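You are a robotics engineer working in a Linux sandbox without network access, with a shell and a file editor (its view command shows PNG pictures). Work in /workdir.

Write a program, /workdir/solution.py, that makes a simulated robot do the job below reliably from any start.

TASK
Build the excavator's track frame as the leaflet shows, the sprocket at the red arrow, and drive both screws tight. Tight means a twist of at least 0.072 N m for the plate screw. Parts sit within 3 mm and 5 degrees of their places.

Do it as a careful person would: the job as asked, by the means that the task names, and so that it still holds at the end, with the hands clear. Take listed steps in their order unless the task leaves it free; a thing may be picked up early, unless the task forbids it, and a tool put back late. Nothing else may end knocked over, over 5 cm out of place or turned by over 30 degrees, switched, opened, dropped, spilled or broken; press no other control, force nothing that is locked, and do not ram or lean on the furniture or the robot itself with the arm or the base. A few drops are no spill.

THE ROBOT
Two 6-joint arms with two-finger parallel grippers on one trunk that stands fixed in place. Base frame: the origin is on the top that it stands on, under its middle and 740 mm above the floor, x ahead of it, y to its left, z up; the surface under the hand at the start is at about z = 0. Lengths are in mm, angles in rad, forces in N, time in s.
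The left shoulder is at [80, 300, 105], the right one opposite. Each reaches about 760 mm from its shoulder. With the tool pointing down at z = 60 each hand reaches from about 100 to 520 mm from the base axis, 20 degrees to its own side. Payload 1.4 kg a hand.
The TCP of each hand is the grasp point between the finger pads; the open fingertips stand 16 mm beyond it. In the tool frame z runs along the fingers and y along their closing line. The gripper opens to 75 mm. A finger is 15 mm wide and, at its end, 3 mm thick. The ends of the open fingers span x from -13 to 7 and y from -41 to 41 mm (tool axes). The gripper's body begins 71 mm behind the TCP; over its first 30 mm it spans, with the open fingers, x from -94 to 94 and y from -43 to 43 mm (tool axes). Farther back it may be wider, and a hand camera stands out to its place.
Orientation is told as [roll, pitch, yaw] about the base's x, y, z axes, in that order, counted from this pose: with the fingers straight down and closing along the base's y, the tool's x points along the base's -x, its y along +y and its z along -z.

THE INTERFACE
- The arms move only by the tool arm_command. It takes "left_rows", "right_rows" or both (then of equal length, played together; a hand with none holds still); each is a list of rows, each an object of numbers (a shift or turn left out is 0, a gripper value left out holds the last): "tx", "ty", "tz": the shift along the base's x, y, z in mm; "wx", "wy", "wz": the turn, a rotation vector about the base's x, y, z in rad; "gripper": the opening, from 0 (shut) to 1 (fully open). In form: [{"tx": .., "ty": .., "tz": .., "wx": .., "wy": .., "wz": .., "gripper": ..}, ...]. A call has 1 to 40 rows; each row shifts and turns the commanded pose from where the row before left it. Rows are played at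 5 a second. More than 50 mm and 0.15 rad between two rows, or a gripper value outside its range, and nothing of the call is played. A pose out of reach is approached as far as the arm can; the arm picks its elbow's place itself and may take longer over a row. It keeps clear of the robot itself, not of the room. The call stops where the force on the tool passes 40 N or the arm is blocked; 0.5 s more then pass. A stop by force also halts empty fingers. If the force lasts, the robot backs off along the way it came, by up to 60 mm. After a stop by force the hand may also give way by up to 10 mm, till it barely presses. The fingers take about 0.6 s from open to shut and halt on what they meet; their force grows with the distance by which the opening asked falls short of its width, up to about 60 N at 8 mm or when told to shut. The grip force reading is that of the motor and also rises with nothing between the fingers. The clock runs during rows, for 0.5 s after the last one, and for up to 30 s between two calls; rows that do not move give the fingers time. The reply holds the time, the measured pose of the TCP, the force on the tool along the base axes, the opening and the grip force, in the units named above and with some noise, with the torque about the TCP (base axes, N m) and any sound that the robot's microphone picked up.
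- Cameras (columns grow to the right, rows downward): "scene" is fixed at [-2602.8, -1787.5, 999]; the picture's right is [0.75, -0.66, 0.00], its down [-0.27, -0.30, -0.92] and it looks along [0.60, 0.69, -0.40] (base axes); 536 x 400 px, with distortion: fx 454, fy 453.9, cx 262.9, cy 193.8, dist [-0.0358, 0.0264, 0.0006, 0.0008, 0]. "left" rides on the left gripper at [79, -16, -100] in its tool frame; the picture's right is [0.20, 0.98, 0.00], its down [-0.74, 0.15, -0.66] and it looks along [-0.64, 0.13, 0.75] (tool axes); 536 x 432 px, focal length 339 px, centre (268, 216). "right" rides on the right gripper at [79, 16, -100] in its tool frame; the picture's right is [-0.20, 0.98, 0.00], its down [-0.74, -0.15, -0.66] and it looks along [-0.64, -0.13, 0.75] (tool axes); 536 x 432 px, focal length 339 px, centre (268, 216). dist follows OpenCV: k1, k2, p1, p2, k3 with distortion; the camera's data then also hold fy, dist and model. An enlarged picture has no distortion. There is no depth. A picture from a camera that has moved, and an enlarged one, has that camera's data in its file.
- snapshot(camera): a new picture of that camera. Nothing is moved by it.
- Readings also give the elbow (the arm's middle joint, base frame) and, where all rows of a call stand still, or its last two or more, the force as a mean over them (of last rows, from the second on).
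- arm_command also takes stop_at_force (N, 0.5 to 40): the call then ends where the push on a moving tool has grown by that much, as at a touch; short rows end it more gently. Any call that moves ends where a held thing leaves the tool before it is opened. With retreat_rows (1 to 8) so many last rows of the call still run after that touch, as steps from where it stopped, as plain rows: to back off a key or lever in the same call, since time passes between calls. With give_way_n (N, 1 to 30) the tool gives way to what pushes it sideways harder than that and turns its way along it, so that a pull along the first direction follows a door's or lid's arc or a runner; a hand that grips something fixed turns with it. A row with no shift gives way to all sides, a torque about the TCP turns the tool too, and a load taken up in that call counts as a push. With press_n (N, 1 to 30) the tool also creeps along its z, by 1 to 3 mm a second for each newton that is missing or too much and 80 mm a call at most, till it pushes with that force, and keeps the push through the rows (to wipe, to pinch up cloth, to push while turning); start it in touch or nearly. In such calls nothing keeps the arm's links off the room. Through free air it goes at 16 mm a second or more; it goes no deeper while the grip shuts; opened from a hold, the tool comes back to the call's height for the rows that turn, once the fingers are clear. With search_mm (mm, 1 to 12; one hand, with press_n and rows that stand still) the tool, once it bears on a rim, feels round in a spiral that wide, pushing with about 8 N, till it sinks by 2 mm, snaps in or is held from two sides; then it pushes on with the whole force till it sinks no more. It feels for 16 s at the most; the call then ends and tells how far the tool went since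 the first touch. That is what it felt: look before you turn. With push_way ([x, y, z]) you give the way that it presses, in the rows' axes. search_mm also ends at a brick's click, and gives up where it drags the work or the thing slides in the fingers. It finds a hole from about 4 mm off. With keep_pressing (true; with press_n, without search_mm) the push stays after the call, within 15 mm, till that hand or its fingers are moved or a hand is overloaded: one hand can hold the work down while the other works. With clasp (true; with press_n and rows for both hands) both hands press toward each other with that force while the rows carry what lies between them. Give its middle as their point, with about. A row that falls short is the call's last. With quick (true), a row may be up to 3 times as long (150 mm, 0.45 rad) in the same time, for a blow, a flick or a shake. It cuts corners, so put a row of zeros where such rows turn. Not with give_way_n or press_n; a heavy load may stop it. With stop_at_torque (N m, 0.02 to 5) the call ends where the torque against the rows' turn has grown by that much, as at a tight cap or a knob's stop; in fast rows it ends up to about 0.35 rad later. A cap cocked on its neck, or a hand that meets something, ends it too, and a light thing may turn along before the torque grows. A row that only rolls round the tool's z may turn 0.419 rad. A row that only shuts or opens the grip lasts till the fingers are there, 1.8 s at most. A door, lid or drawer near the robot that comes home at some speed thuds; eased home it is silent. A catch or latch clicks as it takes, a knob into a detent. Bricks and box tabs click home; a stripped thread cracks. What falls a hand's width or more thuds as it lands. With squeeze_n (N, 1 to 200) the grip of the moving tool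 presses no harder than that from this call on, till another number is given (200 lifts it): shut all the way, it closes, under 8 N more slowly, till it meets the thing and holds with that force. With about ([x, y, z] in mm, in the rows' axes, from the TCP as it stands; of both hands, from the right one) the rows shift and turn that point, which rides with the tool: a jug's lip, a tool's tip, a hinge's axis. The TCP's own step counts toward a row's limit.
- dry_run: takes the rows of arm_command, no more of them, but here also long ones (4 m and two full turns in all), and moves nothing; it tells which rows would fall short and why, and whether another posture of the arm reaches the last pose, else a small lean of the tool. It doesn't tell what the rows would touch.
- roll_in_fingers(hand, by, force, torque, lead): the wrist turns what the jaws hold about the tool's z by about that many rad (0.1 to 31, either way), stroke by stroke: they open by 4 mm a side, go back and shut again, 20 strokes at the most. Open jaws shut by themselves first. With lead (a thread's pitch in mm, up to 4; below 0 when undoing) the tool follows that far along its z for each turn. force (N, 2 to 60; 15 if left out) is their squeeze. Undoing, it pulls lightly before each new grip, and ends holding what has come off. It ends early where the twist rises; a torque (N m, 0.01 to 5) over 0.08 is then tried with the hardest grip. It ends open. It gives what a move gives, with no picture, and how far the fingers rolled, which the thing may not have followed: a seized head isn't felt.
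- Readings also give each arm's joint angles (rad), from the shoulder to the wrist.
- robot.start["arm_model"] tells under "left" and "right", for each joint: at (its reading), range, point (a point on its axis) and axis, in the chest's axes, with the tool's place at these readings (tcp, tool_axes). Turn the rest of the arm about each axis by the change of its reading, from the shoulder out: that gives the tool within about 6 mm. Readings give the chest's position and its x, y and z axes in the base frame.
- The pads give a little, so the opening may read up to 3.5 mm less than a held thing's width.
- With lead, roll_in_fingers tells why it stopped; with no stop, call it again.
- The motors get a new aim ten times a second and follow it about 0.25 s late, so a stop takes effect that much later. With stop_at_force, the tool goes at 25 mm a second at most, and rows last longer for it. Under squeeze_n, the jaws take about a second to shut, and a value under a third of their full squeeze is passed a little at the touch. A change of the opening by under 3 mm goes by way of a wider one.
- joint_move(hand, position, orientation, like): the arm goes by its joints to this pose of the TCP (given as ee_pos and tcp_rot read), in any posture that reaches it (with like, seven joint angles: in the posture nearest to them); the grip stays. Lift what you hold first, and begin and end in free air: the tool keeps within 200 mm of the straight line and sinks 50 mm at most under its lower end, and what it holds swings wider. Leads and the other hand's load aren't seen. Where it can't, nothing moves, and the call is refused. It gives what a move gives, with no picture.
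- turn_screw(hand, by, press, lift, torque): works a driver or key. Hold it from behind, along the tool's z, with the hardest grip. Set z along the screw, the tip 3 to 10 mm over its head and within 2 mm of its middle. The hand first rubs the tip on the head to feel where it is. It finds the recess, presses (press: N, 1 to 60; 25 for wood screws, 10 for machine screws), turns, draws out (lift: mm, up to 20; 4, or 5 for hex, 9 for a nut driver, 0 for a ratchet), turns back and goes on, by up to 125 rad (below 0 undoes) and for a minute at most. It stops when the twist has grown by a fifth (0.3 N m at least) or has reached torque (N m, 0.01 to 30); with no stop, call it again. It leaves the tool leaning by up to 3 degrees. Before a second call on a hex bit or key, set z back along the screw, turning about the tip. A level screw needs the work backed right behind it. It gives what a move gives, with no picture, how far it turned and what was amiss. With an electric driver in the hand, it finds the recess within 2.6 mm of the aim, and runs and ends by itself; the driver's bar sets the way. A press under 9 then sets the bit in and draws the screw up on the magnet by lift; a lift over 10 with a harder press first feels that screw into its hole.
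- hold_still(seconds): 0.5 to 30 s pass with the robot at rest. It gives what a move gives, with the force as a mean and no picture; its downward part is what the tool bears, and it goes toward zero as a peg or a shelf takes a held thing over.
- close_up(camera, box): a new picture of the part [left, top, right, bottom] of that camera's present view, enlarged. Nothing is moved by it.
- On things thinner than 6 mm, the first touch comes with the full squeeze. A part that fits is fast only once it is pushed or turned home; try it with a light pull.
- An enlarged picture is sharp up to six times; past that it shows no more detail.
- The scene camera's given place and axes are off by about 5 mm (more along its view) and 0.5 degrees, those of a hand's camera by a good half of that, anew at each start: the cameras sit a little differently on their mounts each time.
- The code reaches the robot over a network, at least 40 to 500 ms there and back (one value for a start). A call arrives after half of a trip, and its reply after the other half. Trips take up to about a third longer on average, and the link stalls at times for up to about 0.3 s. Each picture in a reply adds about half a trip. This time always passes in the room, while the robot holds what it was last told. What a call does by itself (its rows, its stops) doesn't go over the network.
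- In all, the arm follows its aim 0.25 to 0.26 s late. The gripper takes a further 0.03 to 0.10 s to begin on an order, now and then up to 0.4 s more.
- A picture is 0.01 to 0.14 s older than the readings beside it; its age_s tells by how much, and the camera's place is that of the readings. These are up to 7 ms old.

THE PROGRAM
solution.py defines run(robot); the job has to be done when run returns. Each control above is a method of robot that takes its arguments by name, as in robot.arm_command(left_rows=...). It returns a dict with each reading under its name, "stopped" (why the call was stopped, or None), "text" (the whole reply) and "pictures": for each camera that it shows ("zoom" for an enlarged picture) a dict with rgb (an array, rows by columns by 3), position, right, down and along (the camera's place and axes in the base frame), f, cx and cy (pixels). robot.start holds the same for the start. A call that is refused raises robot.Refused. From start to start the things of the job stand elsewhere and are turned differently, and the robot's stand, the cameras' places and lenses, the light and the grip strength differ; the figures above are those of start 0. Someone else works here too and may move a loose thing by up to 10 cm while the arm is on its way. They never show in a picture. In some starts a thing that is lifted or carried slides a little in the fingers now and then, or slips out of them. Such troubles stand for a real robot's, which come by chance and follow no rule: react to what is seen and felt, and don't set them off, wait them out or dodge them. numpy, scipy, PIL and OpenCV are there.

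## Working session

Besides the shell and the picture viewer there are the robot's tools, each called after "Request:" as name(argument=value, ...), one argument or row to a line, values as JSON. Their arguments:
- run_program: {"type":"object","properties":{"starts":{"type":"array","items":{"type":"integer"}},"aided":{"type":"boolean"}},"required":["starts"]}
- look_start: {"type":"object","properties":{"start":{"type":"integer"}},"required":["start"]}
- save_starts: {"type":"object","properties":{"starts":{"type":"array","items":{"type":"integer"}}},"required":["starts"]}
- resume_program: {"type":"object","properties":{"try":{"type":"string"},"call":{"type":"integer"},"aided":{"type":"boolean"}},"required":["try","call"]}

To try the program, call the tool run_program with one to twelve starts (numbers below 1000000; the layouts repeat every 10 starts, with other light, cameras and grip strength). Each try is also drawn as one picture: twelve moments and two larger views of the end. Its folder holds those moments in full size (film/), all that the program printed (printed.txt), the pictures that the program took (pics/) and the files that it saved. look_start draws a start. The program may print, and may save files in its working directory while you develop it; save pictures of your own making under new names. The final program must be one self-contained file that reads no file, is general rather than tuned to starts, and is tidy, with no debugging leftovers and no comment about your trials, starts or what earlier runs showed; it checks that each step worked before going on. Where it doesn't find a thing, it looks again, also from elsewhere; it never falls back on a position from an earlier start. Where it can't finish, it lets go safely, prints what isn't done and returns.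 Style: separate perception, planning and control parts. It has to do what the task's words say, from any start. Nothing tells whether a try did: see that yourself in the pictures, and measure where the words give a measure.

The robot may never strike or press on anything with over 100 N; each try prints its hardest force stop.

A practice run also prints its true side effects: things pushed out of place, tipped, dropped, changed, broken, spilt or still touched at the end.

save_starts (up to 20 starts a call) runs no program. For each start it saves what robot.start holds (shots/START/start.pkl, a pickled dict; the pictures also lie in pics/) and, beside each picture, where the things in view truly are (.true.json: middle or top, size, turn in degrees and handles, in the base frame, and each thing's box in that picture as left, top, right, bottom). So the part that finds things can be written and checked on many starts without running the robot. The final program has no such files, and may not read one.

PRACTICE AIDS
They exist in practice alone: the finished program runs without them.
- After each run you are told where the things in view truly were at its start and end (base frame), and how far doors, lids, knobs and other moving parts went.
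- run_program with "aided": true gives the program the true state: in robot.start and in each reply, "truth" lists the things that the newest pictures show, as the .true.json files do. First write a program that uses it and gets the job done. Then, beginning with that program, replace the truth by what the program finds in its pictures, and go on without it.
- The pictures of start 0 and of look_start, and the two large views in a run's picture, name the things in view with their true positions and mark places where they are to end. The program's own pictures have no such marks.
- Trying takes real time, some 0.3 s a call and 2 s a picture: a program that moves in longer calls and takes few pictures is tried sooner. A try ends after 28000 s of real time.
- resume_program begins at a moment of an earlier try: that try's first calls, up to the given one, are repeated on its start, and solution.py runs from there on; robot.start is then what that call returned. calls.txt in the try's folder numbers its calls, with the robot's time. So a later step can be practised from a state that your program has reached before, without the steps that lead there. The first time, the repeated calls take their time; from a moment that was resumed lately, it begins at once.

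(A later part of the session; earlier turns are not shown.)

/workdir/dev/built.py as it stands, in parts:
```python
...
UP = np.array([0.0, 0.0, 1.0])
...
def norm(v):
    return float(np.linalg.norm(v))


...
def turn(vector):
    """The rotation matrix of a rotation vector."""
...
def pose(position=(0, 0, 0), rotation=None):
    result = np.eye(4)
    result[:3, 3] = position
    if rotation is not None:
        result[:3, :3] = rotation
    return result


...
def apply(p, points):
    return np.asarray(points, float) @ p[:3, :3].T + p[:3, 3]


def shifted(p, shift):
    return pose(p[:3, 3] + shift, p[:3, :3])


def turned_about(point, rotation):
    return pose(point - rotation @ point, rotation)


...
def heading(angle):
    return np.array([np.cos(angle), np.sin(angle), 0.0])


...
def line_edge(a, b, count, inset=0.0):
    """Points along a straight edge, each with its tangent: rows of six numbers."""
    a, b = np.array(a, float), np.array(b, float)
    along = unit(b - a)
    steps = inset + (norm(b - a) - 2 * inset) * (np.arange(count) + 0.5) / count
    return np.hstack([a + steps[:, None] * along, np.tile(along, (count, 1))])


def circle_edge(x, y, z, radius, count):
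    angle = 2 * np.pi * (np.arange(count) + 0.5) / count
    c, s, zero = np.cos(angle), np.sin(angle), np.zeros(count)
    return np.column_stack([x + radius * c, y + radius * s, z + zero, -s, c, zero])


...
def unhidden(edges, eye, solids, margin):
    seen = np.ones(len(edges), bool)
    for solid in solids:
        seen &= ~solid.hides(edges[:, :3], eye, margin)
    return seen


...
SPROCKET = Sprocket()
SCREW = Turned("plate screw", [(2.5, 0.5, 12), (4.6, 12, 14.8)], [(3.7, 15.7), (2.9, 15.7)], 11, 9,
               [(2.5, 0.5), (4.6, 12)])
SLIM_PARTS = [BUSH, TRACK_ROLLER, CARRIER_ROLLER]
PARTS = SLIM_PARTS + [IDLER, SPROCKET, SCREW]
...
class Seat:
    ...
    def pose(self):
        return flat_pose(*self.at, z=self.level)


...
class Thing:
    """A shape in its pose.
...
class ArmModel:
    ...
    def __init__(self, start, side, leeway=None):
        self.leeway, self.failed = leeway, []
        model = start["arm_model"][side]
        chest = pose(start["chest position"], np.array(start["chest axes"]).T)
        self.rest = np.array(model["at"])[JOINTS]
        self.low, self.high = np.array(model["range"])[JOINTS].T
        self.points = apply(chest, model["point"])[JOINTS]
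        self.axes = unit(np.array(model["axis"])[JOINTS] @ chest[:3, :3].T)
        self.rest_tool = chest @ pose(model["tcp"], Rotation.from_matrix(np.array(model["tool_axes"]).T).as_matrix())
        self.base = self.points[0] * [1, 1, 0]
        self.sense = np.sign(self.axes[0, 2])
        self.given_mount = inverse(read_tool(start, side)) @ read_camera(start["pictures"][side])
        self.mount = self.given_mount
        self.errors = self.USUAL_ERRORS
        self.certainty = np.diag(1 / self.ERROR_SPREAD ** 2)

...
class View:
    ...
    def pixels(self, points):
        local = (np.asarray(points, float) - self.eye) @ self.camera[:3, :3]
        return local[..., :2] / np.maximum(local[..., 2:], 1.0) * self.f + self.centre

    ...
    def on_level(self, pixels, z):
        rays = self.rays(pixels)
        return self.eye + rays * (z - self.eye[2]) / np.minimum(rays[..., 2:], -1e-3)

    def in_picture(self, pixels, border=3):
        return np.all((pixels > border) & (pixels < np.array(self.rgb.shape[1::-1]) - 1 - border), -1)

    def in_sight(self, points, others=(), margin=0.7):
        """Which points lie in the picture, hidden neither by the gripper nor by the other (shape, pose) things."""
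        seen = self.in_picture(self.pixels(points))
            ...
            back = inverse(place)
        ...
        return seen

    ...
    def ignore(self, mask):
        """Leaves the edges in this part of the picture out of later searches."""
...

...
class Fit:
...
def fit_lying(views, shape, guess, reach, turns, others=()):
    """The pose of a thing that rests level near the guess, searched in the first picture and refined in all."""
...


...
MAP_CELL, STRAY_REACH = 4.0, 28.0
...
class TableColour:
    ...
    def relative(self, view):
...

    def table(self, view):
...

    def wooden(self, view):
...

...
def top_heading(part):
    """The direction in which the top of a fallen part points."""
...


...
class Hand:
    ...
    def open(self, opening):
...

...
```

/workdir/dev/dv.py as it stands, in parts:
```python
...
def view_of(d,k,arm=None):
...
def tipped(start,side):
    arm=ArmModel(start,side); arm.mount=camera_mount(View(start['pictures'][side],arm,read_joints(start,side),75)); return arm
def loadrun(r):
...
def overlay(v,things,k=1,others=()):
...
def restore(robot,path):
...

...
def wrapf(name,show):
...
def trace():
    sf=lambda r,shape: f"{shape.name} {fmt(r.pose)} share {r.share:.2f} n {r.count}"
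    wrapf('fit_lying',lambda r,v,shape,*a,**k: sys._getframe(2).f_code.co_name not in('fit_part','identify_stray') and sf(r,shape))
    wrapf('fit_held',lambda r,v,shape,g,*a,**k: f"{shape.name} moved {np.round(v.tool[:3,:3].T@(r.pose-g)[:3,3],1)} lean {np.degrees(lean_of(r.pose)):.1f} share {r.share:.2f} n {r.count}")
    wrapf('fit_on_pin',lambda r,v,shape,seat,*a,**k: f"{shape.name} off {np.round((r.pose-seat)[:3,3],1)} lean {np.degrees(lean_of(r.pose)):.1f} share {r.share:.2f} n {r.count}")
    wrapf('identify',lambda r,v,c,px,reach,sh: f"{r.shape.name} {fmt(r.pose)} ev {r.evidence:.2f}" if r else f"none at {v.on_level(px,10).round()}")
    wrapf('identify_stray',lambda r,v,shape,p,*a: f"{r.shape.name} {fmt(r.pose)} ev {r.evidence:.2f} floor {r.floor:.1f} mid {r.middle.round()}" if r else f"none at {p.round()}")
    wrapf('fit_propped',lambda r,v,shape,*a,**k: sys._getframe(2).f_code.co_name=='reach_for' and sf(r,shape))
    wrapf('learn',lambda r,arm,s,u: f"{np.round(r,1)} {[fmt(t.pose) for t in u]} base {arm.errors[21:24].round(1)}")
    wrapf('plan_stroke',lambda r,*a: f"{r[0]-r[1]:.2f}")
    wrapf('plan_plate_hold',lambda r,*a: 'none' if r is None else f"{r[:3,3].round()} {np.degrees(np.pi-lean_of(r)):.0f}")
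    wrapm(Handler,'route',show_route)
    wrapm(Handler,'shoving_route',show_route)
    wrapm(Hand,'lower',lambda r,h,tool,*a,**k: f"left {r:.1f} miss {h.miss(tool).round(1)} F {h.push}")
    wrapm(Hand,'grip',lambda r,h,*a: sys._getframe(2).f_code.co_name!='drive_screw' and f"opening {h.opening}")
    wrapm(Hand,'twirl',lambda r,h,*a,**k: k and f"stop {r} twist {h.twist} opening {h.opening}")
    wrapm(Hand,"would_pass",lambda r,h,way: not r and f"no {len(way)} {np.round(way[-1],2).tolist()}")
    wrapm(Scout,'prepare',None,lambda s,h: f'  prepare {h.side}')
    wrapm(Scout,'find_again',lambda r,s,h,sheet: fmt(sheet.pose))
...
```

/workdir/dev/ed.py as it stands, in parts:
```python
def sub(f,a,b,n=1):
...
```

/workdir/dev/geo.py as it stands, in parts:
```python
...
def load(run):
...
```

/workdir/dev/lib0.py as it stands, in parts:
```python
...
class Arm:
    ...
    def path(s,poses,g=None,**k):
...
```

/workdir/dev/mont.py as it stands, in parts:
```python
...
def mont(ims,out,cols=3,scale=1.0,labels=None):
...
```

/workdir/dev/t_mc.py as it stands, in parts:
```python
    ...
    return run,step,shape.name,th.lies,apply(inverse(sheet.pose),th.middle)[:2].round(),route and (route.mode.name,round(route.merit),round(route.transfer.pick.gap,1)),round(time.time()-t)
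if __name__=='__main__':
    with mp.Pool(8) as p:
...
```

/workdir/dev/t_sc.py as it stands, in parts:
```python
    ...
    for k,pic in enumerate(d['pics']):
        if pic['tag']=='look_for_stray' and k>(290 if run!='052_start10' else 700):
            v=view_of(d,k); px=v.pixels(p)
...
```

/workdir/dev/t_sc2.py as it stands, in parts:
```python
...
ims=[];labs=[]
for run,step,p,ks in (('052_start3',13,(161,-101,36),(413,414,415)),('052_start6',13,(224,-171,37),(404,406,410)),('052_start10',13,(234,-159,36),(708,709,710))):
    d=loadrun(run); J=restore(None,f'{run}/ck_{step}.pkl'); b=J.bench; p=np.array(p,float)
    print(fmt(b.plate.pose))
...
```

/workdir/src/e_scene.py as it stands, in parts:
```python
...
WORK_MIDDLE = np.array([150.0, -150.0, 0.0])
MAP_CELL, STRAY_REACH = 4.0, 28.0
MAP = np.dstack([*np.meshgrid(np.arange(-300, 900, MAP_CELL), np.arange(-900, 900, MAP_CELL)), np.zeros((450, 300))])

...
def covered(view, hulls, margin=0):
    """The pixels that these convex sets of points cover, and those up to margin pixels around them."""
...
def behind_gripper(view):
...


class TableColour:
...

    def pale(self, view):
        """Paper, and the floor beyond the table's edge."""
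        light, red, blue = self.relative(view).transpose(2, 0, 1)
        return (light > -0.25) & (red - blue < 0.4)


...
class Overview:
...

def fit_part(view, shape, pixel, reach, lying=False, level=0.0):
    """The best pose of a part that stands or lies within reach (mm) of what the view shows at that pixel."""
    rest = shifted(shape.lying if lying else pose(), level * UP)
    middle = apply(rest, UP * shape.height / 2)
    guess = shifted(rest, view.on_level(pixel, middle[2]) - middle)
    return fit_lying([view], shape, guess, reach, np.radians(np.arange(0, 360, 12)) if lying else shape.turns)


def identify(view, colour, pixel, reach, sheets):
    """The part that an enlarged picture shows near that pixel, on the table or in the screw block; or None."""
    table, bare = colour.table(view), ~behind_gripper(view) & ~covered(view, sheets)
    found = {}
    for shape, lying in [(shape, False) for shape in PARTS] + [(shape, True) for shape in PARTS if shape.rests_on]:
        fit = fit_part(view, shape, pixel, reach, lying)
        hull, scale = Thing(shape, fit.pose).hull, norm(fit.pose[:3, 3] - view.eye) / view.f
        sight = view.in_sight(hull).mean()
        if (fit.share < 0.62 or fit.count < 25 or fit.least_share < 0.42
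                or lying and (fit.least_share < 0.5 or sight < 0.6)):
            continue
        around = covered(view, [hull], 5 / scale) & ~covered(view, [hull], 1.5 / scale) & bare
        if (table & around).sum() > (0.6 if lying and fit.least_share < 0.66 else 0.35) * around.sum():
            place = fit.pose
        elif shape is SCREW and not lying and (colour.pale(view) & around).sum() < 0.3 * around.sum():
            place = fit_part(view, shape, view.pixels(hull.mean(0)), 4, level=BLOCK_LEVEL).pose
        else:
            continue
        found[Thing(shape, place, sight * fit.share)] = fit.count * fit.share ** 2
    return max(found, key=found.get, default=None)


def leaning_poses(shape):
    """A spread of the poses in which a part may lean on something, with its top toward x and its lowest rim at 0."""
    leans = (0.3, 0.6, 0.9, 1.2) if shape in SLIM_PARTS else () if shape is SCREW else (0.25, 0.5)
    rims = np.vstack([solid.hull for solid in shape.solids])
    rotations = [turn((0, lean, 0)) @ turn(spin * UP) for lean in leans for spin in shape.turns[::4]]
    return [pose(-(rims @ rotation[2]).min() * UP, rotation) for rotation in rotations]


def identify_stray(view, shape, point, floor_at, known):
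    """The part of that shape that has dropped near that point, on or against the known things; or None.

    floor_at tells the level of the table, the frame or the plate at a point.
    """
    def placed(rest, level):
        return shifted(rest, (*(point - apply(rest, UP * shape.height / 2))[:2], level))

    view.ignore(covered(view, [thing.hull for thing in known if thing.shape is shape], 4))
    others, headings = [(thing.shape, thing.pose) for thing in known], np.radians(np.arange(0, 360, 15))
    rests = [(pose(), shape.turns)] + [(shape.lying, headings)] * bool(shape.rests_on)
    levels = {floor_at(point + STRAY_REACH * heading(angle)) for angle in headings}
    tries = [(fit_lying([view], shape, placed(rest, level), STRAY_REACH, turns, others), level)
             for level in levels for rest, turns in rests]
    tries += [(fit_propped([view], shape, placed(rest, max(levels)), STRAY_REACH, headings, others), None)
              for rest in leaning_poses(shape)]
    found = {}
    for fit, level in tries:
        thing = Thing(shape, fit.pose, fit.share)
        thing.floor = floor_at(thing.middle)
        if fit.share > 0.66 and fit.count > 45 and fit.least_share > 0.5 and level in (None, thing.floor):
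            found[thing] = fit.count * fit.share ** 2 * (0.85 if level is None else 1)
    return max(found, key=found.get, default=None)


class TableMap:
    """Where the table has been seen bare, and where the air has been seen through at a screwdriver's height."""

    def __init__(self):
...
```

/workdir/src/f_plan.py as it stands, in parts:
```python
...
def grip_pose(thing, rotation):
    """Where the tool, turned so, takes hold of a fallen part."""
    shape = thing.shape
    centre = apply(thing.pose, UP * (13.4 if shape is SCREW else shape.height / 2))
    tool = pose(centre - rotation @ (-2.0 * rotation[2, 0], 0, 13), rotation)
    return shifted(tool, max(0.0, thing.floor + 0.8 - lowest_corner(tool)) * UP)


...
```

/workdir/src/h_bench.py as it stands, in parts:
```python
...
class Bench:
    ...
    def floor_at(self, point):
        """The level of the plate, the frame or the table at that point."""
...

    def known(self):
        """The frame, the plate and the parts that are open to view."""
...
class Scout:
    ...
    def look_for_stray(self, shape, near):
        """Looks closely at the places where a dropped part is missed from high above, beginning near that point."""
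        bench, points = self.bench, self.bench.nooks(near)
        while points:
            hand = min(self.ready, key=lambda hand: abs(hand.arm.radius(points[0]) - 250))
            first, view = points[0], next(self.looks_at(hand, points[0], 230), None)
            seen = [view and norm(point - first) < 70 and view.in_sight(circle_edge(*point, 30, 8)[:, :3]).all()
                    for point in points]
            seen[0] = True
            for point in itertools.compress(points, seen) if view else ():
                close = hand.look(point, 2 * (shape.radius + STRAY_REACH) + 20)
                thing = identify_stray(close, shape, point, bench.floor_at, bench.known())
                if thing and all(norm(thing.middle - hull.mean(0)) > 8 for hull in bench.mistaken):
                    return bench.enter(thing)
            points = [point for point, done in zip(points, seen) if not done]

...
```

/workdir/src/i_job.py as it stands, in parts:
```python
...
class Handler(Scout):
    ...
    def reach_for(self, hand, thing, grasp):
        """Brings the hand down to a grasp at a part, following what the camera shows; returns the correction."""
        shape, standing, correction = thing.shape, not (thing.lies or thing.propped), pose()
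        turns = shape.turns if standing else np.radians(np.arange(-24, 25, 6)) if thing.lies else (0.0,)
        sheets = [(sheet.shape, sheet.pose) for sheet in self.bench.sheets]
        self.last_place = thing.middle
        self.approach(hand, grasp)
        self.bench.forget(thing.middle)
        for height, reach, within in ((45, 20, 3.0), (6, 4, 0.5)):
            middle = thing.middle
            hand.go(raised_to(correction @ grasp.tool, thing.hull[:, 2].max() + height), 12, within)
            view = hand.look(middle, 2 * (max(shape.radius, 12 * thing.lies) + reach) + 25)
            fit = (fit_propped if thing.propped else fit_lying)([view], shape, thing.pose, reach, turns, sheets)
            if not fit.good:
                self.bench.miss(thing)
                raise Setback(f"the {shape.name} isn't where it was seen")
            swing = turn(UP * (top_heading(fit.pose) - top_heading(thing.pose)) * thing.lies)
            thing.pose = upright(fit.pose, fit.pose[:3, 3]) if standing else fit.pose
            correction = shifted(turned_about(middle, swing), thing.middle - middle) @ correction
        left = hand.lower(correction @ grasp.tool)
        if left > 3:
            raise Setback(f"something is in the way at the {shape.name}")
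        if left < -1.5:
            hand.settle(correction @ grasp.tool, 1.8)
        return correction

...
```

View /tmp/a.png

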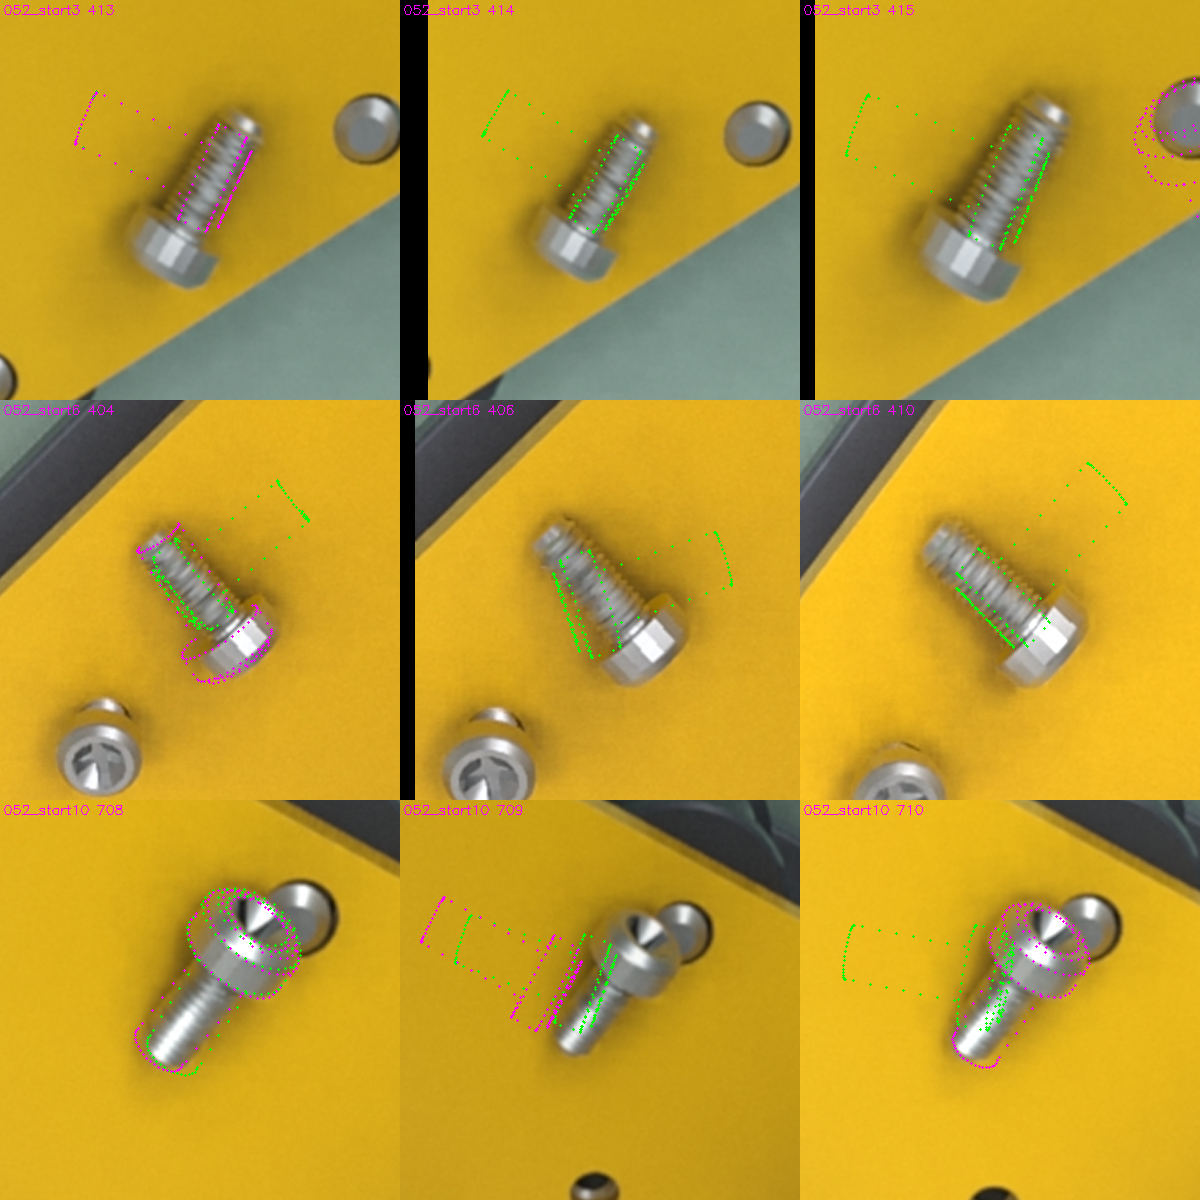

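```bash
cd /workdir; grep -lE "(identify|fit_lying) plate screw .* lean (7|8|9)[0-9]\." runs/*/trace.txt runs/*/printed.txt 2>/dev/null | head -20; grep -hE "(identify|fit_lying) plate screw .* lean (7|8|9)[0-9]\." runs/*/trace.txt runs/*/printed.txt | cut -c1-130 | head -20; sed -n 1,95p src/b_shapes.py; nproc
```

```text
runs/051_start54/trace.txt
runs/052_start2/trace.txt
runs/052_start6/trace.txt
runs/052_start7/trace.txt
runs/031_start11/printed.txt
runs/032_start15/printed.txt
runs/032_start16/printed.txt
runs/032_start17/printed.txt
runs/032_start18/printed.txt
runs/032_start19/printed.txt
runs/036_start14/printed.txt
runs/036_start15/printed.txt
runs/036_start19/printed.txt
runs/038_start10/printed.txt
runs/038_start11/printed.txt
runs/038_start15/printed.txt
runs/038_start16/printed.txt
runs/038_start18/printed.txt
runs/038_start19/printed.txt
runs/045_start15/printed.txt
[54]    identify plate screw [ 446.6 -345.1    2.2] lean 79.6 yaw 90.5 ev 0.68
[212]    identify plate screw [600.2 128.7   2.3] lean 79.7 yaw 46.5 ev 0.63
[615]    identify plate screw [672.6  72.7   2.3] lean 79.6 yaw -76.3 ev 0.58
[175]    identify plate screw [131.3 -93.7   2.4] lean 79.7 yaw -144.8 ev 0.65
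[237]    identify plate screw [ 285.4 -172.1    2.3] lean 79.9 yaw 158.6 ev 0.69
[38]    identify plate screw [ 468.3 -144.3    2.4] lean 79.7 yaw -63.7
[143]    identify plate screw [ 382.2 -345.8    2.4] lean 79.7 yaw -34.9
[154][155]    identify plate screw [411.9 -49.4   2.3] lean 79.6 yaw -3.5
[157]    identify plate screw [411.  -59.6   2.4] lean 79.6 yaw -3.7
[89]    identify plate screw [ 396.8 -250.8    2.3] lean 79.8 yaw -7.7
[37]    identify plate screw [ 395.4 -419.8    2. ] lean 79.6 yaw 0.5
[47]    identify plate screw [ 592.4 -234.8    2.4] lean 79.6 yaw -40.8
[45]    identify plate screw [484.1  -5.5   2.4] lean 79.6 yaw 47.4
[54]    identify plate screw [ 557.9 -265.3    2.4] lean 79.6 yaw 12.8
[101]    identify plate screw [ 380.7 -345.2    2.4] lean 79.7 yaw -26.3
[177]    identify plate screw [410.7 -58.7   2.4] lean 79.5 yaw -4.5
[193][194]    identify plate screw [410.6 -45.7   2.3] lean 79.6 yaw -4.4
[280][281]    identify plate screw [409.6 -55.6   2.4] lean 79.5 yaw -4.7
[44]    identify plate screw [420.8  54.3   2.4] lean 79.6 yaw 48.2
[524][525]    identify plate screw [ 413.5 -123.2    2.3] lean 79.6 yaw -3.5
from a_geometry import *
# ======================================================================================================
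# The known shapes: the edges that a camera sees of each, and the solids with which it hides other things
# ======================================================================================================


def line_edge(a, b, count, inset=0.0):
    """Points along a straight edge, each with its tangent: rows of six numbers."""
    a, b = np.array(a, float), np.array(b, float)
    along = unit(b - a)
    steps = inset + (norm(b - a) - 2 * inset) * (np.arange(count) + 0.5) / count
    return np.hstack([a + steps[:, None] * along, np.tile(along, (count, 1))])


def circle_edge(x, y, z, radius, count):
    angle = 2 * np.pi * (np.arange(count) + 0.5) / count
    c, s, zero = np.cos(angle), np.sin(angle), np.zeros(count)
    return np.column_stack([x + radius * c, y + radius * s, z + zero, -s, c, zero])


@dataclass
class Cylinder:
    radius: float
    bottom: float
    top: float
    x: float = 0.0
    y: float = 0.0

    @property
    def hull(self):
        return np.vstack([circle_edge(self.x, self.y, z, self.radius, 16)[:, :3] for z in (self.bottom, self.top)])

    def hides(self, points, eye, margin):
        rays = eye - points
        rise = np.where(np.abs(rays[:, 2]) < 1e-6, 1e-6, rays[:, 2])
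        ends = (np.array([[self.bottom - margin], [self.top + margin]]) - points[:, 2]) / rise
        first, last = np.maximum(ends.min(0), 0), np.minimum(ends.max(0), 1)
        offset = points[:, :2] - (self.x, self.y)
        nearest = -(offset * rays[:, :2]).sum(1) / np.maximum((rays[:, :2] ** 2).sum(1), 1e-9)
        closest = offset + rays[:, :2] * np.clip(nearest, first, np.maximum(first, last))[:, None]
        return (first < last) & (np.linalg.norm(closest, axis=1) < self.radius + margin)


class Convex:
    def __init__(self, corners):
        self.corners = np.array(corners, float)
        self.planes = np.unique(ConvexHull(self.corners).equations.round(6), axis=0)

    @classmethod
    def box(cls, xs, ys, zs):
        return cls(list(itertools.product(xs, ys, zs)))

    def distance(self, points):
        """A lower bound of the distance from the solid; negative inside."""
        return (points @ self.planes[:, :3].T + self.planes[:, 3]).max(-1)

    def hides(self, points, eye, margin):
        start = points @ self.planes[:, :3].T + self.planes[:, 3] - margin
        slope = (eye - points) @ self.planes[:, :3].T
        crossing = -start / np.where(np.abs(slope) < 1e-9, 1e-9, slope)
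        first = np.where(slope < -1e-9, crossing, 0).max(1)
        last = np.where(slope > -1e-9, crossing, 1).min(1)
        return np.maximum(first, 0) < np.minimum(last, 1)


def unhidden(edges, eye, solids, margin):
    seen = np.ones(len(edges), bool)
    for solid in solids:
        seen &= ~solid.hides(edges[:, :3], eye, margin)
    return seen


def prism_edges(sides, bottom, top, eye, spacing, inset):
    """The silhouette of upright walls, each given by its two corners in counterclockwise order."""
    edges = []
    for a, b in sides:
        facing = np.dot(eye[:2] - a, (b[1] - a[1], a[0] - b[0])) > 0
        z = bottom if facing else top
        edges.append(line_edge((*a, z), (*b, z), int(norm(b - a) / spacing) + 1, inset))
    return edges


class Turned:
    """A part made on a lathe, standing on its z axis.

    steps are its stacked cylinders and marks further circles on its top; held with the fingertips at grip_level
    it is grip_width wide.  Fallen over, it rests on the two rims (radius, z) of rests_on; let go with a lean
    of up to safe_lean, it rights itself.
    """
    turns = (0.0,)

    def __init__(self, name, steps, marks, grip_level, grip_width, rests_on=None):
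        self.name, self.marks, self.rests_on = name, marks, rests_on
        self.grip_level, self.grip_width = grip_level, grip_width
        self.solids = [Cylinder(*step) for step in steps]
2
```

```bash
cd /workdir/dev; cat > t_sc3.py <<'E'
from dv import *; from mont import mont
import pickle,os
class Fallen(Turned):
    def __init__(s,r,rh,sil,sp=0.5):
        super().__init__('fallen',[(r,0.5,12),(rh,12,14.8),(3.7,14.8,15.7)],[(3.7,15.7)],11,9,SCREW.rests_on); s.sil=sil; s.sp=sp
    def edges(s,eye):
        E=[]
        for c in s.solids:
            E+=[circle_edge(0,0,z,c.radius,int(6.3*c.radius/s.sp)) for z in (c.bottom,c.top)]
            for side in (-1,1):
                foot=heading(np.arctan2(eye[1],eye[0])+side*np.pi/2)*c.radius
                E.append(line_edge(foot+c.bottom*UP,foot+c.top*UP,int((c.top-c.bottom)/s.sp)))
        E=np.vstack(E); seen=unhidden(E,eye,s.solids,-0.15)
        if s.sil: seen&=unhidden(E,16*UP-eye,s.solids,-0.15)
        return E[seen]
def cases():
    if os.path.exists('/tmp/sc.pkl'): return pickle.load(open('/tmp/sc.pkl','rb'))
    out=[]
    for run,step,p,k0 in (('052_start3',13,(161,-101,36),290),('052_start6',13,(224,-171,37),290),('052_start10',13,(234,-159,36),700)):
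        d=loadrun(run); J=restore(None,f'{run}/ck_{step}.pkl'); b=J.bench; p=np.array(p,float); neg=0
        for k,pic in enumerate(d['pics']):
            if pic['tag']=='look_for_stray' and k>k0:
                v=view_of(d,k); px=v.pixels(p); pos=v.in_picture(px,40) and v.in_sight(p[None])[0]
                if pos or (not v.in_picture(px,-60) and neg<14):
                    neg+=not pos
                    out.append((run,k,bool(pos),p,dict(start={'arm_model':d['start']['arm_model'],**{a:b for a,b in d['start'].items() if a!='pictures'},'pictures':{s:{a:b for a,b in q.items() if a!='rgb'} for s,q in d['start']['pictures'].items()}},pics={k:pic})))
    pickle.dump(out,open('/tmp/sc.pkl','wb')); return out
B={}
def bench(run):
    if run not in B: B[run]=restore(None,f'{run}/ck_13.pkl').bench
    return B[run]
H=np.radians(np.arange(0,360,15))
if __name__=='__main__':
    C=cases(); ims=[]
    for S in (Fallen(2.5,4.6,1),Fallen(2.1,4.4,1),Fallen(2.1,4.4,0),Fallen(1.8,4.3,1)):
        R=[]
        for run,k,pos,p,d in C:
            if not pos: continue
            v=view_of(d,k); b=bench(run); rest=SCREW.lying; lev=b.floor_at(p)
            g=shifted(rest,(*(p+(10,-12,0)-apply(rest,UP*SCREW.height/2))[:2],lev))
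            f=fit_lying([v],S,g,STRAY_REACH,H); m=Thing(SCREW,f.pose).middle
            R.append((norm((m-p)[:2]),np.degrees(top_heading(f.pose)),f.share,f.count,f.least_share))
            if len(R)%5==1:
                im=cv2.copyMakeBorder(overlay(v,[(S,f.pose)],2),200,200,200,200,0); c=(v.pixels(p)*2).round().astype(int); ims.append(im[c[1]+50:c[1]+350,c[0]+50:c[0]+350])
        print(np.array(R).T.round(2))
    mont(ims,'/tmp/a.png',len(ims)//4,0.9,['']*len(ims))
E
python t_sc3.py
```

```text
[[   1.25    6.96    1.54    1.13    1.27    1.09    0.49    0.92    1.51   21.54    0.5     1.57    1.32    1.4     2.18    1.23    2.17    2.09    1.57    1.61    1.49    2.      1.92    1.64
     1.71]
 [  14.79  108.63   14.38   16.82   31.26   68.06   75.74   57.71 -118.94   72.27   76.79 -117.59  172.19  172.39  165.94  172.57  171.09  161.32  161.74  161.41  163.63  161.98  161.28  165.17
   171.74]
 [   0.42    0.41    0.43    0.44    0.47    0.6     0.45    0.48    0.49    0.27    0.46    0.58    0.53    0.5     0.45    0.6     0.53    0.37    0.36    0.37    0.37    0.37    0.38    0.37
     0.39]
 [  59.    100.     60.     62.     64.     85.     64.     67.     66.     24.     66.     75.     68.     65.     59.     78.     70.     49.     47.     48.     48.     49.     49.     48.
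    51.  ]
 [   0.37    0.3     0.37    0.38    0.39    0.5     0.31    0.41    0.38    0.13    0.33    0.37    0.37    0.4     0.36    0.43    0.47    0.34    0.26    0.3     0.28    0.23    0.32    0.28
     0.26]]
[[   1.1     0.87    1.28    1.14    1.51    0.52    0.69   25.58    0.5    21.43    0.58    9.6     1.59    1.39    1.65    1.61    2.14    2.05    1.5     0.61    1.62    1.95    1.76    1.97
     1.33]
 [  17.97   13.13   18.49   18.25   14.18   74.15   74.01 -149.45   71.85   73.31   74.27  -14.18  166.56  174.73  158.72  164.56  173.76  164.22  163.76  170.5   164.57  162.22  163.47  164.07
   172.62]
 [   0.47    0.43    0.52    0.49    0.47    0.5     0.5     0.55    0.58    0.22    0.53    0.46    0.61    0.67    0.45    0.34    0.59    0.43    0.45    0.51    0.33    0.41    0.38    0.37
     0.68]
 [  64.     60.     71.     67.     65.     68.     68.     68.    112.     20.     72.     38.     76.     85.     57.     42.     75.     57.     57.     65.     41.     54.     48.     47.
    86.  ]
 [   0.39    0.35    0.37    0.36    0.34    0.35    0.37    0.43    0.36    0.18    0.43    0.39    0.57    0.61    0.39    0.27    0.53    0.37    0.32    0.46    0.18    0.31    0.25    0.27
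     0.62]]
[[   6.54    6.77    6.86    6.4    12.26   13.09    0.59    5.97    7.1    21.32   28.71    0.09    8.52    8.51    8.96   20.18    9.28    5.01    7.02    7.06    7.18    4.82    7.28    7.2
     7.34]
 [ 104.56  108.26  -77.14  107.33 -149.33 -119.14   73.7   -29.11  -21.69   72.87 -163.   -104.21   95.59   91.16   93.86  -86.72   89.87   58.58   82.17   79.61   76.76   66.6    77.41   80.19
    77.38]
 [   0.31    0.4     0.2     0.41    0.34    0.28    0.54    0.4     0.42    0.42    0.3     0.45    0.29    0.29    0.4     0.26    0.35    0.33    0.39    0.39    0.34    0.36    0.38    0.36
     0.38]
 [  71.     97.     43.     89.     73.     60.    118.     98.    120.     69.     66.     95.     88.     79.    121.     55.     87.    100.    118.    119.     93.    108.    102.    110.
   104.  ]
 [   0.24    0.33    0.11    0.31    0.32    0.15    0.39    0.31    0.24    0.28    0.22    0.32    0.08    0.1     0.16    0.2     0.17    0.31    0.22    0.19    0.19    0.28    0.16    0.14
     0.18]]
[[   0.85    0.92    0.36    0.71    1.39   26.59    0.65   25.48    0.65   21.42   26.06   10.26    1.57    1.63    1.5     1.6     2.64    2.04    0.97    0.95    1.32    1.23    1.38    1.85
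     1.64]
 [  17.21   17.88   17.96   18.86   17.94 -165.37   71.12 -150.15   70.21   73.28 -149.51  -16.02  162.89  174.78  162.58  164.35  165.36  164.96  170.7   170.46  173.1   170.51  169.61  165.45
   173.15]
 [   0.57    0.57    0.56    0.55    0.64    0.4     0.63    0.52    0.75    0.31    0.42    0.54    0.42    0.7     0.39    0.38    0.47    0.43    0.63    0.62    0.62    0.62    0.57    0.34
     0.65]
 [  78.     78.     77.     74.     89.     48.     85.     66.    150.     29.     51.     42.     54.     87.     50.     48.     61.     54.     78.     76.     76.     79.     70.     43.
    80.  ]
 [   0.45    0.46    0.45    0.39    0.58    0.28    0.49    0.4     0.69    0.26    0.32    0.5     0.31    0.65    0.29    0.31    0.34    0.35    0.58    0.55    0.49    0.57    0.52    0.2
     0.55]]
```

View /tmp/a.png

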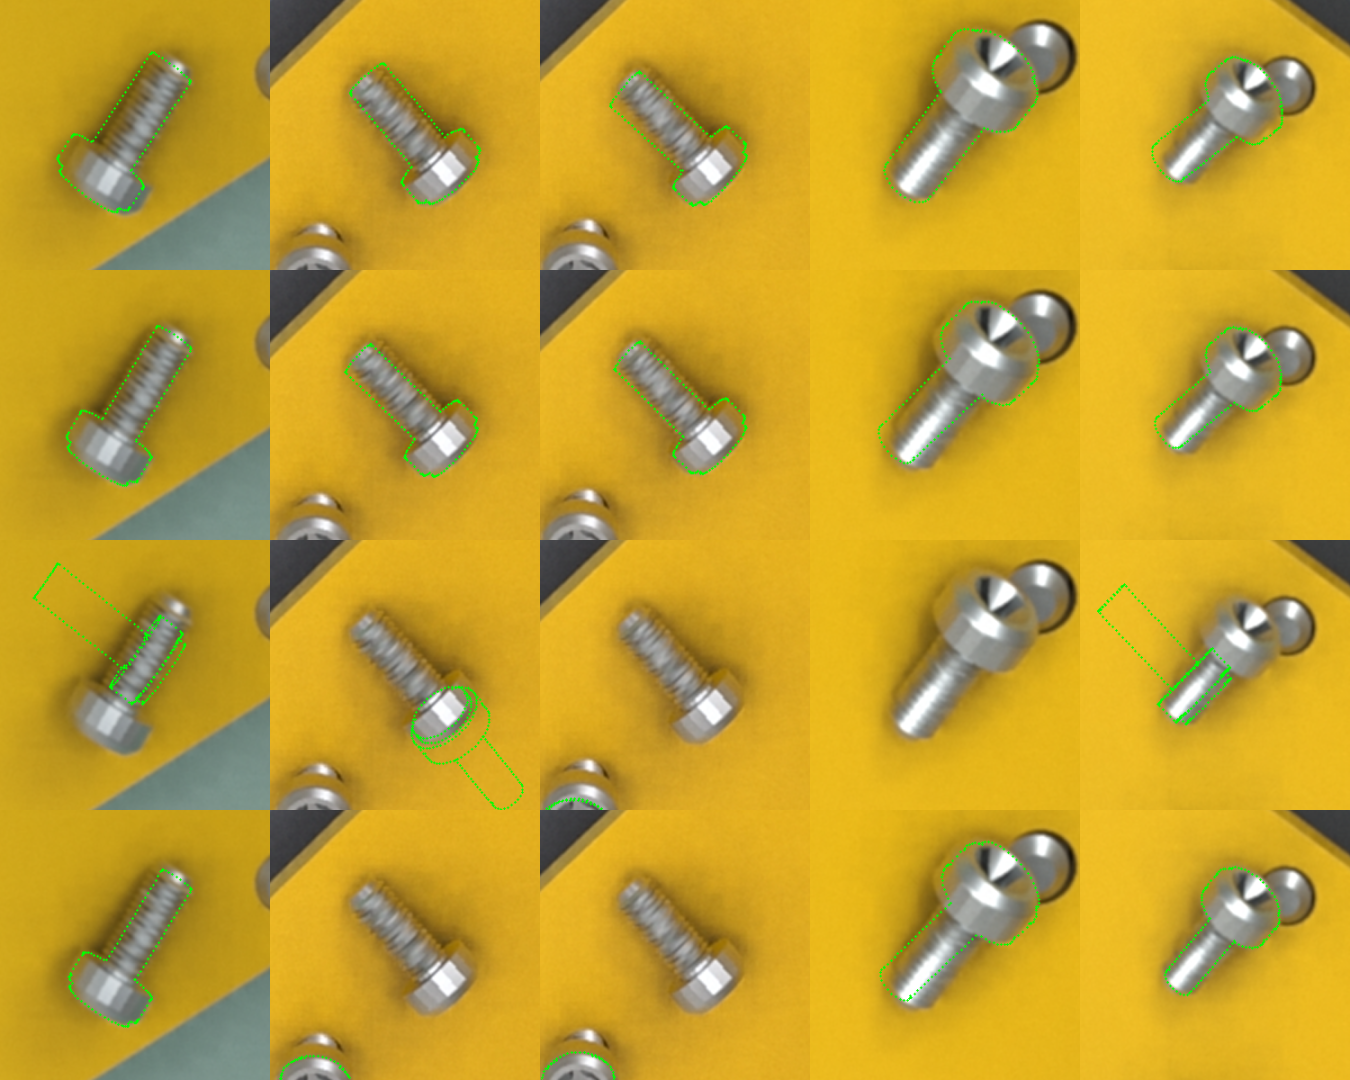

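```bash
cd /workdir/dev; cat > t_sc4.py <<'E'
from t_sc3 import *
ims=[]
def show(v,col,p):
    c=v.pixels(p).round().astype(int); s=v.f/norm(p-v.eye); r=int(20*s)
    rel=col.relative(v); l,red,blue=rel.transpose(2,0,1)
    O=~col.table(v)&~col.wooden(v)
    for im in (v.rgb,np.dstack([O*255,col.wooden(v)*120,(l<-0.7)*255]).astype(np.uint8)):
        im=cv2.copyMakeBorder(im,r,r,r,r,0)[c[1]:c[1]+2*r,c[0]:c[0]+2*r]; ims.append(cv2.resize(im,(160,160)))
for run,k,pos,p,d in [c for c in cases() if c[2]][::3]:
    J=restore(None,f'{run}/ck_13.pkl'); show(view_of(d,k),J.colours[J.hands[0]],p)
import re
for n in range(51,63):
    run=f'051_start{n}'; d=loadrun(run); J=restore(None,f'{run}/ck_1.pkl')
    T=open(f'/workdir/runs/{run}/trace.txt').read()
    for m in list(re.finditer(r'\[(\d+)\] +(?:identify|fit_lying) plate screw \[([^\]]*)\]',T))[::3][:2]:
        k=int(m[1]); h=J.hands[d['pics'][k]['side']=='left']
        if h in J.colours: show(view_of(d,k),J.colours[h],np.array(m[2].split(),float)+8*UP)
mont(ims,'/tmp/a.png',8,1,['']*len(ims))
E
python t_sc4.py
```

```text
(no output)
```

View /tmp/a.png

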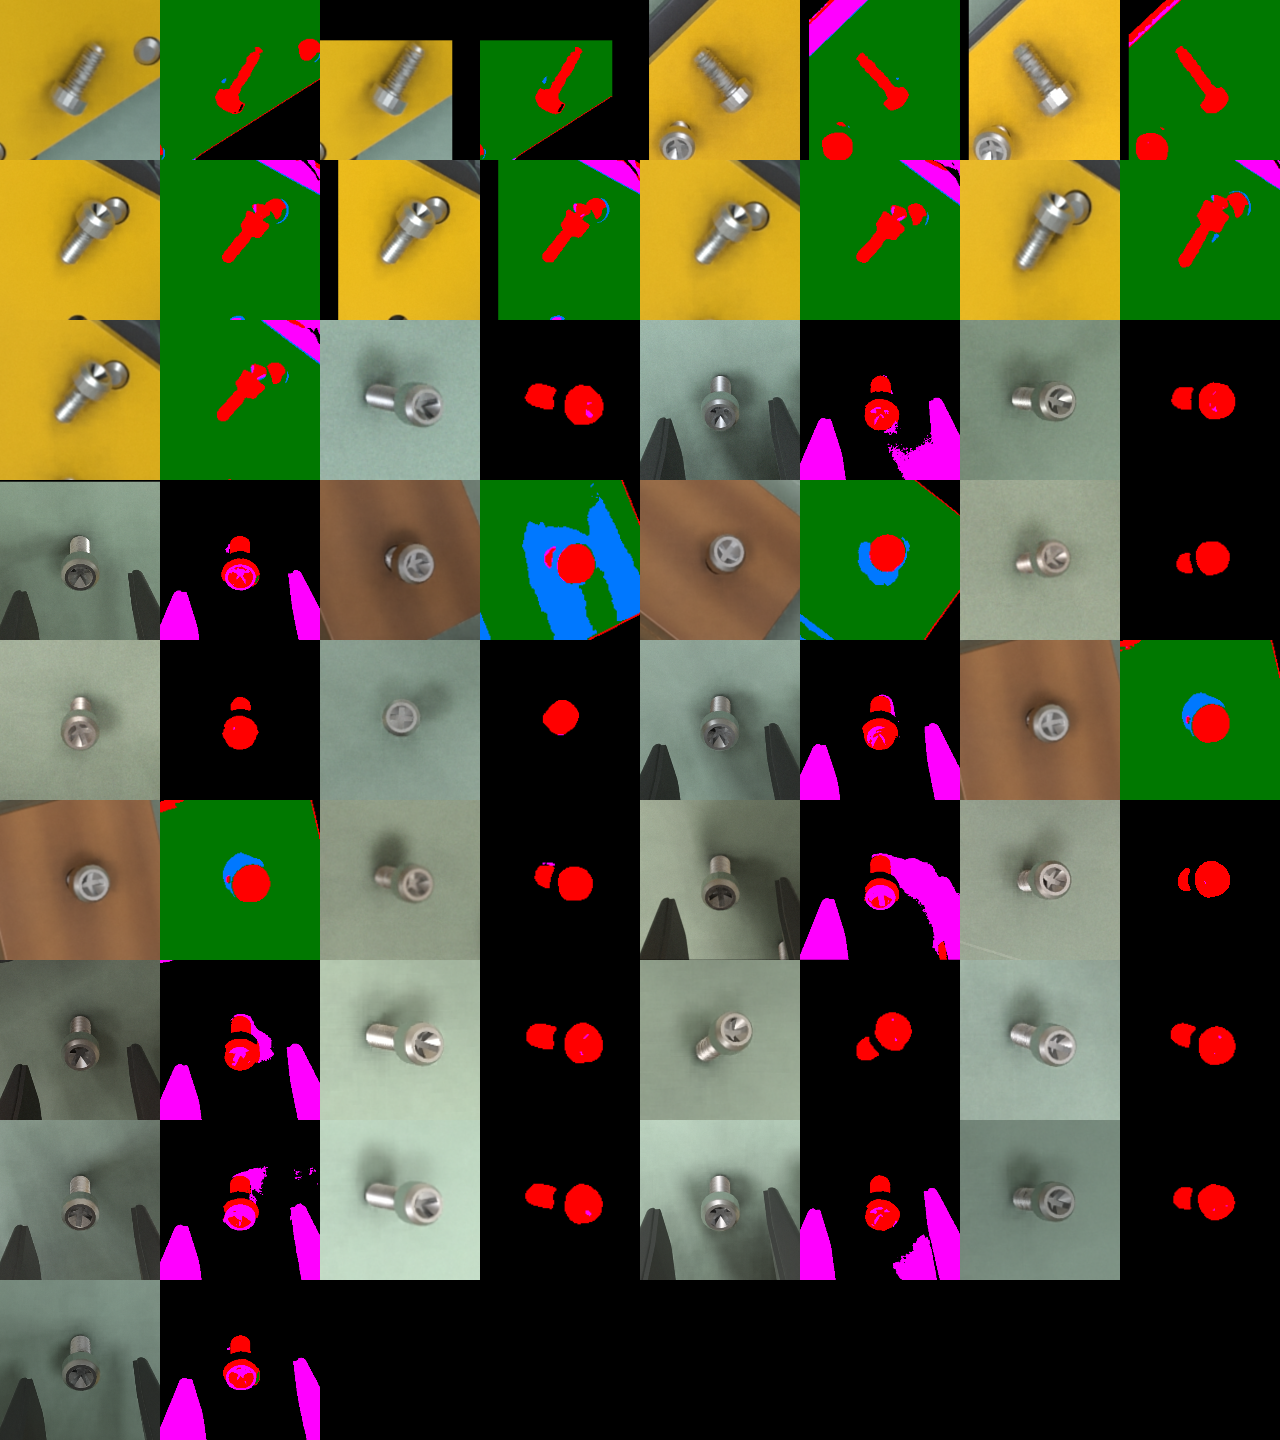

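```bash
cd /workdir/dev; cp -r ../src src_v11; cat > e1.py <<'E'
from ed import sub
sub('e_scene.py','''    def pale(self, view):''','''    def metal(self, view):
        """What has neither the table's green nor the plate's yellow."""
        tint = np.linalg.norm(self.relative(view)[..., 1:], axis=2)
        return (tint > 0.09) & (view.rgb.min(2) < 245) & ~self.wooden(view) & ~behind_gripper(view)

    def pale(self, view):''')
sub('e_scene.py','''def fit_part(view, shape, pixel, reach, lying=False, level=0.0):
    """The best pose of a part that stands or lies within reach (mm) of what the view shows at that pixel."""
    rest = shifted(shape.lying if lying else pose(), level * UP)
    middle = apply(rest, UP * shape.height / 2)
    guess = shifted(rest, view.on_level(pixel, middle[2]) - middle)
    return fit_lying([view], shape, guess, reach, np.radians(np.arange(0, 360, 12)) if lying else shape.turns)
''','''def fit_fallen_screw(view, metal, guess, reach, turns):
    """The pose of a screw that lies near the guess; as its sides mirror the ground, it is found by its bare metal."""
    def silhouette(girth, margin):
        return covered(view, [apply(tried, solid.hull * (girth, girth, 1)) for solid in SCREW.solids], margin / scale)

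    best = Fit(guess)
    for reach, turns in ((reach, turns), (2, np.radians(np.arange(-10, 11, 2)))):
        guess, best = best.pose, Fit(best.pose)
        middle = Thing(SCREW, guess).middle
        scale = norm(middle - view.eye) / view.f
        border = int(reach / scale)
        padded = np.pad(metal, border).astype(np.float32)
        for angle in turns:
            tried = turned_about(middle, turn(angle * UP)) @ guess
            core, ring = silhouette(0.6, 0), silhouette(1, 2.5) & ~silhouette(1, 0.3)
            scores = cv2.matchTemplate(padded, np.float32(core / (core.sum() + 1) - ring / (ring.sum() + 1)),
                                       cv2.TM_CCORR)
            _, score, _, corner = cv2.minMaxLoc(scores)
            if score > best.share:
                there = view.on_level(view.pixels(middle) + corner - border, middle[2])
                best = Fit(shifted(tried, there - middle), score, int(core.sum()))
    return best


def resting_at(view, shape, rest, pixel):
    """The resting pose, slid over its floor to what the view shows at that pixel."""
    middle = apply(rest, UP * shape.height / 2)
    return shifted(rest, view.on_level(pixel, middle[2]) - middle)


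def fit_part(view, shape, pixel, reach, lying=False, level=0.0):
    """The best pose of a part that stands or lies within reach (mm) of what the view shows at that pixel."""
    guess = resting_at(view, shape, shifted(shape.lying if lying else pose(), level * UP), pixel)
    return fit_lying([view], shape, guess, reach, np.radians(np.arange(0, 360, 12)) if lying else shape.turns)
''')
sub('e_scene.py','''[(shape, True) for shape in PARTS if shape.rests_on]:''','''[(shape, True) for shape in SLIM_PARTS]:''')
sub('e_scene.py','''        found[Thing(shape, place, sight * fit.share)] = fit.count * fit.share ** 2
    return max(found, key=found.get, default=None)
''','''        found[Thing(shape, place, sight * fit.share)] = fit.count * fit.share ** 2
    if found:
        return max(found, key=found.get)
    fit = fit_fallen_screw(view, colour.metal(view), resting_at(view, SCREW, SCREW.lying, pixel), reach, HEADINGS)
    return Thing(SCREW, fit.pose, 0.6 * fit.share) if fit.share > PLAIN_SCREW else None
''')
sub('e_scene.py','''MAP_CELL, STRAY_REACH = 4.0, 28.0
''','''MAP_CELL, STRAY_REACH, PLAIN_SCREW = 4.0, 28.0, 0.75
HEADINGS = np.radians(np.arange(0, 360, 15))
''')
sub('e_scene.py','''    leans = (0.3, 0.6, 0.9, 1.2) if shape in SLIM_PARTS else () if shape is SCREW else (0.25, 0.5)''',
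'''    leans = (0.3, 0.6, 0.9, 1.2) if shape in SLIM_PARTS else () if shape is SCREW else (0.25, 0.5, 0.8, 1.1, 1.4)''')
sub('e_scene.py','''def identify_stray(view, shape, point, floor_at, known):''','''def identify_stray(view, colour, shape, point, floor_at, known):''')
sub('e_scene.py','''    view.ignore(covered(view, [thing.hull for thing in known if thing.shape is shape], 4))
    others, headings = [(thing.shape, thing.pose) for thing in known], np.radians(np.arange(0, 360, 15))
    rests = [(pose(), shape.turns)] + [(shape.lying, headings)] * bool(shape.rests_on)
    levels = {floor_at(point + STRAY_REACH * heading(angle)) for angle in headings}
''','''    twins = covered(view, [thing.hull for thing in known if thing.shape is shape], 4)
    view.ignore(twins)
    others = [(thing.shape, thing.pose) for thing in known]
    rests = [(pose(), shape.turns)] + [(shape.lying, HEADINGS)] * (shape in SLIM_PARTS)
    levels = {floor_at(point + STRAY_REACH * heading(angle)) for angle in HEADINGS}
''')
sub('e_scene.py','''max(levels)), STRAY_REACH, headings, others), None)''','''max(levels)), STRAY_REACH, HEADINGS, others), None)''')
sub('e_scene.py','''            found[thing] = fit.count * fit.share ** 2 * (0.85 if level is None else 1)
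''','''            found[thing] = fit.count * fit.share ** 2 * (0.85 if level is None else 1)
    for level in levels if shape is SCREW and not found else ():
        fit = fit_fallen_screw(view, colour.metal(view) & ~twins, placed(shape.lying, level), STRAY_REACH, HEADINGS)
        thing = Thing(shape, fit.pose, 0.6 * fit.share, level)
        if fit.share > PLAIN_SCREW and floor_at(thing.middle) == level:
            found[thing] = fit.share + level
''')
sub('h_bench.py','''identify_stray(close, shape, point, bench.floor_at, bench.known())''','''identify_stray(close, self.colours[hand], shape, point, bench.floor_at, bench.known())''')
sub('i_job.py','''        for height, reach, within in ((45, 20, 3.0), (6, 4, 0.5)):''','''        for height, reach, within, least_share in ((45, 20, 3.0, 0.55), (6, 4, 0.5, 0.45)):''')
sub('i_job.py','''            fit = (fit_propped if thing.propped else fit_lying)([view], shape, thing.pose, reach, turns, sheets)
            if not fit.good:
''','''            if shape is SCREW and thing.lies:
                fit = fit_fallen_screw(view, self.colours[hand].metal(view), thing.pose, reach, turns)
            else:
                fit = (fit_propped if thing.propped else fit_lying)([view], shape, thing.pose, reach, turns, sheets)
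            if fit.share < least_share or fit.count < 20:
''')
sub('f_plan.py','''UP * (13.4 if shape is SCREW else shape.height / 2))''','''UP * (shape.grip_level + 2.4 if shape in (SCREW, SPROCKET) else shape.height / 2))''')
E
python e1.py; python build.py; sed -i "s/lambda r,v,shape,p,\*a: f\"{r.shape.name} {fmt(r.pose)} ev {r.evidence:.2f} floor/lambda r,v,c,shape,p,*a: f\"{r.shape.name} {fmt(r.pose)} ev {r.evidence:.2f} floor/" dv.py
python - <<'E'
s=open('dv.py').read()
s=s.replace("    wrapf('fit_propped',","    wrapf('fit_fallen_screw',lambda r,*a: (r.share>0.6 or sys._getframe(2).f_code.co_name=='reach_for') and sf(r,SCREW)+f' head {np.degrees(top_heading(r.pose)):.0f}')\n    wrapf('fit_propped',")
open('dv.py','w').write(s)
E
cat > t_sc5.py <<'E'
from t_sc3 import *
import time
ims=[]; JJ={}
for run,k,pos,p,d in cases():
    J=JJ.setdefault(run,JJ.get(run) or restore(None,f'{run}/ck_13.pkl')); b=J.bench; v=view_of(d,k); col=J.colours[J.hands[0]]
    point=v.on_level(np.array([268,216]),33); t=time.time()
    if pos and norm((point-p)[:2],np.inf)>24: point=p+np.clip(point-p,-20,20)
    S=[]; f0=built.fit_fallen_screw
    def spy(*a):
        r=f0(*a); S.append(round(r.share,2)); return r
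    built.fit_fallen_screw=spy
    th=identify_stray(v,col,SCREW,point,b.floor_at,b.known()); built.fit_fallen_screw=f0
    print(run,k,pos,S,round(time.time()-t,1),th and (round(norm((th.middle-p)[:2]),1),th.lies,round(np.degrees(top_heading(th.pose))),round(th.floor)))
    if th:
        im=cv2.copyMakeBorder(overlay(v,[(SCREW,th.pose)],1),100,100,100,100,0); c=v.pixels(th.middle).round().astype(int); ims.append(im[c[1]+20:c[1]+180,c[0]+20:c[0]+180])
mont(ims,'/tmp/a.png',8,1,['']*len(ims))
E
python t_sc5.py
```

```text
052_start3 292 False [0.64, 0.48] 1.2 None
052_start3 295 False [0.62, 0.56] 1.2 None
052_start3 296 False [0.56, 0.42] 1.0 None
052_start3 298 False [0.75, 0.82] 1.0 (104.7, True, 176, 33)
052_start3 299 False [0.69, 0.83] 1.0 (104.8, True, 180, 33)
052_start3 300 False [0.62, 0.54] 0.9 None
052_start3 302 False [0.63, 0.55] 1.2 NoneTraceback (most recent call last):
  File "/workdir/dev/t_sc5.py", line 7, in <module>
    if pos and norm((point-p)[:2],np.inf)>24: point=p+np.clip(point-p,-20,20)
               ~~~~^^^^^^^^^^^^^^^^^^^^^^
TypeError: norm() takes 1 positional argument but 2 were given
```

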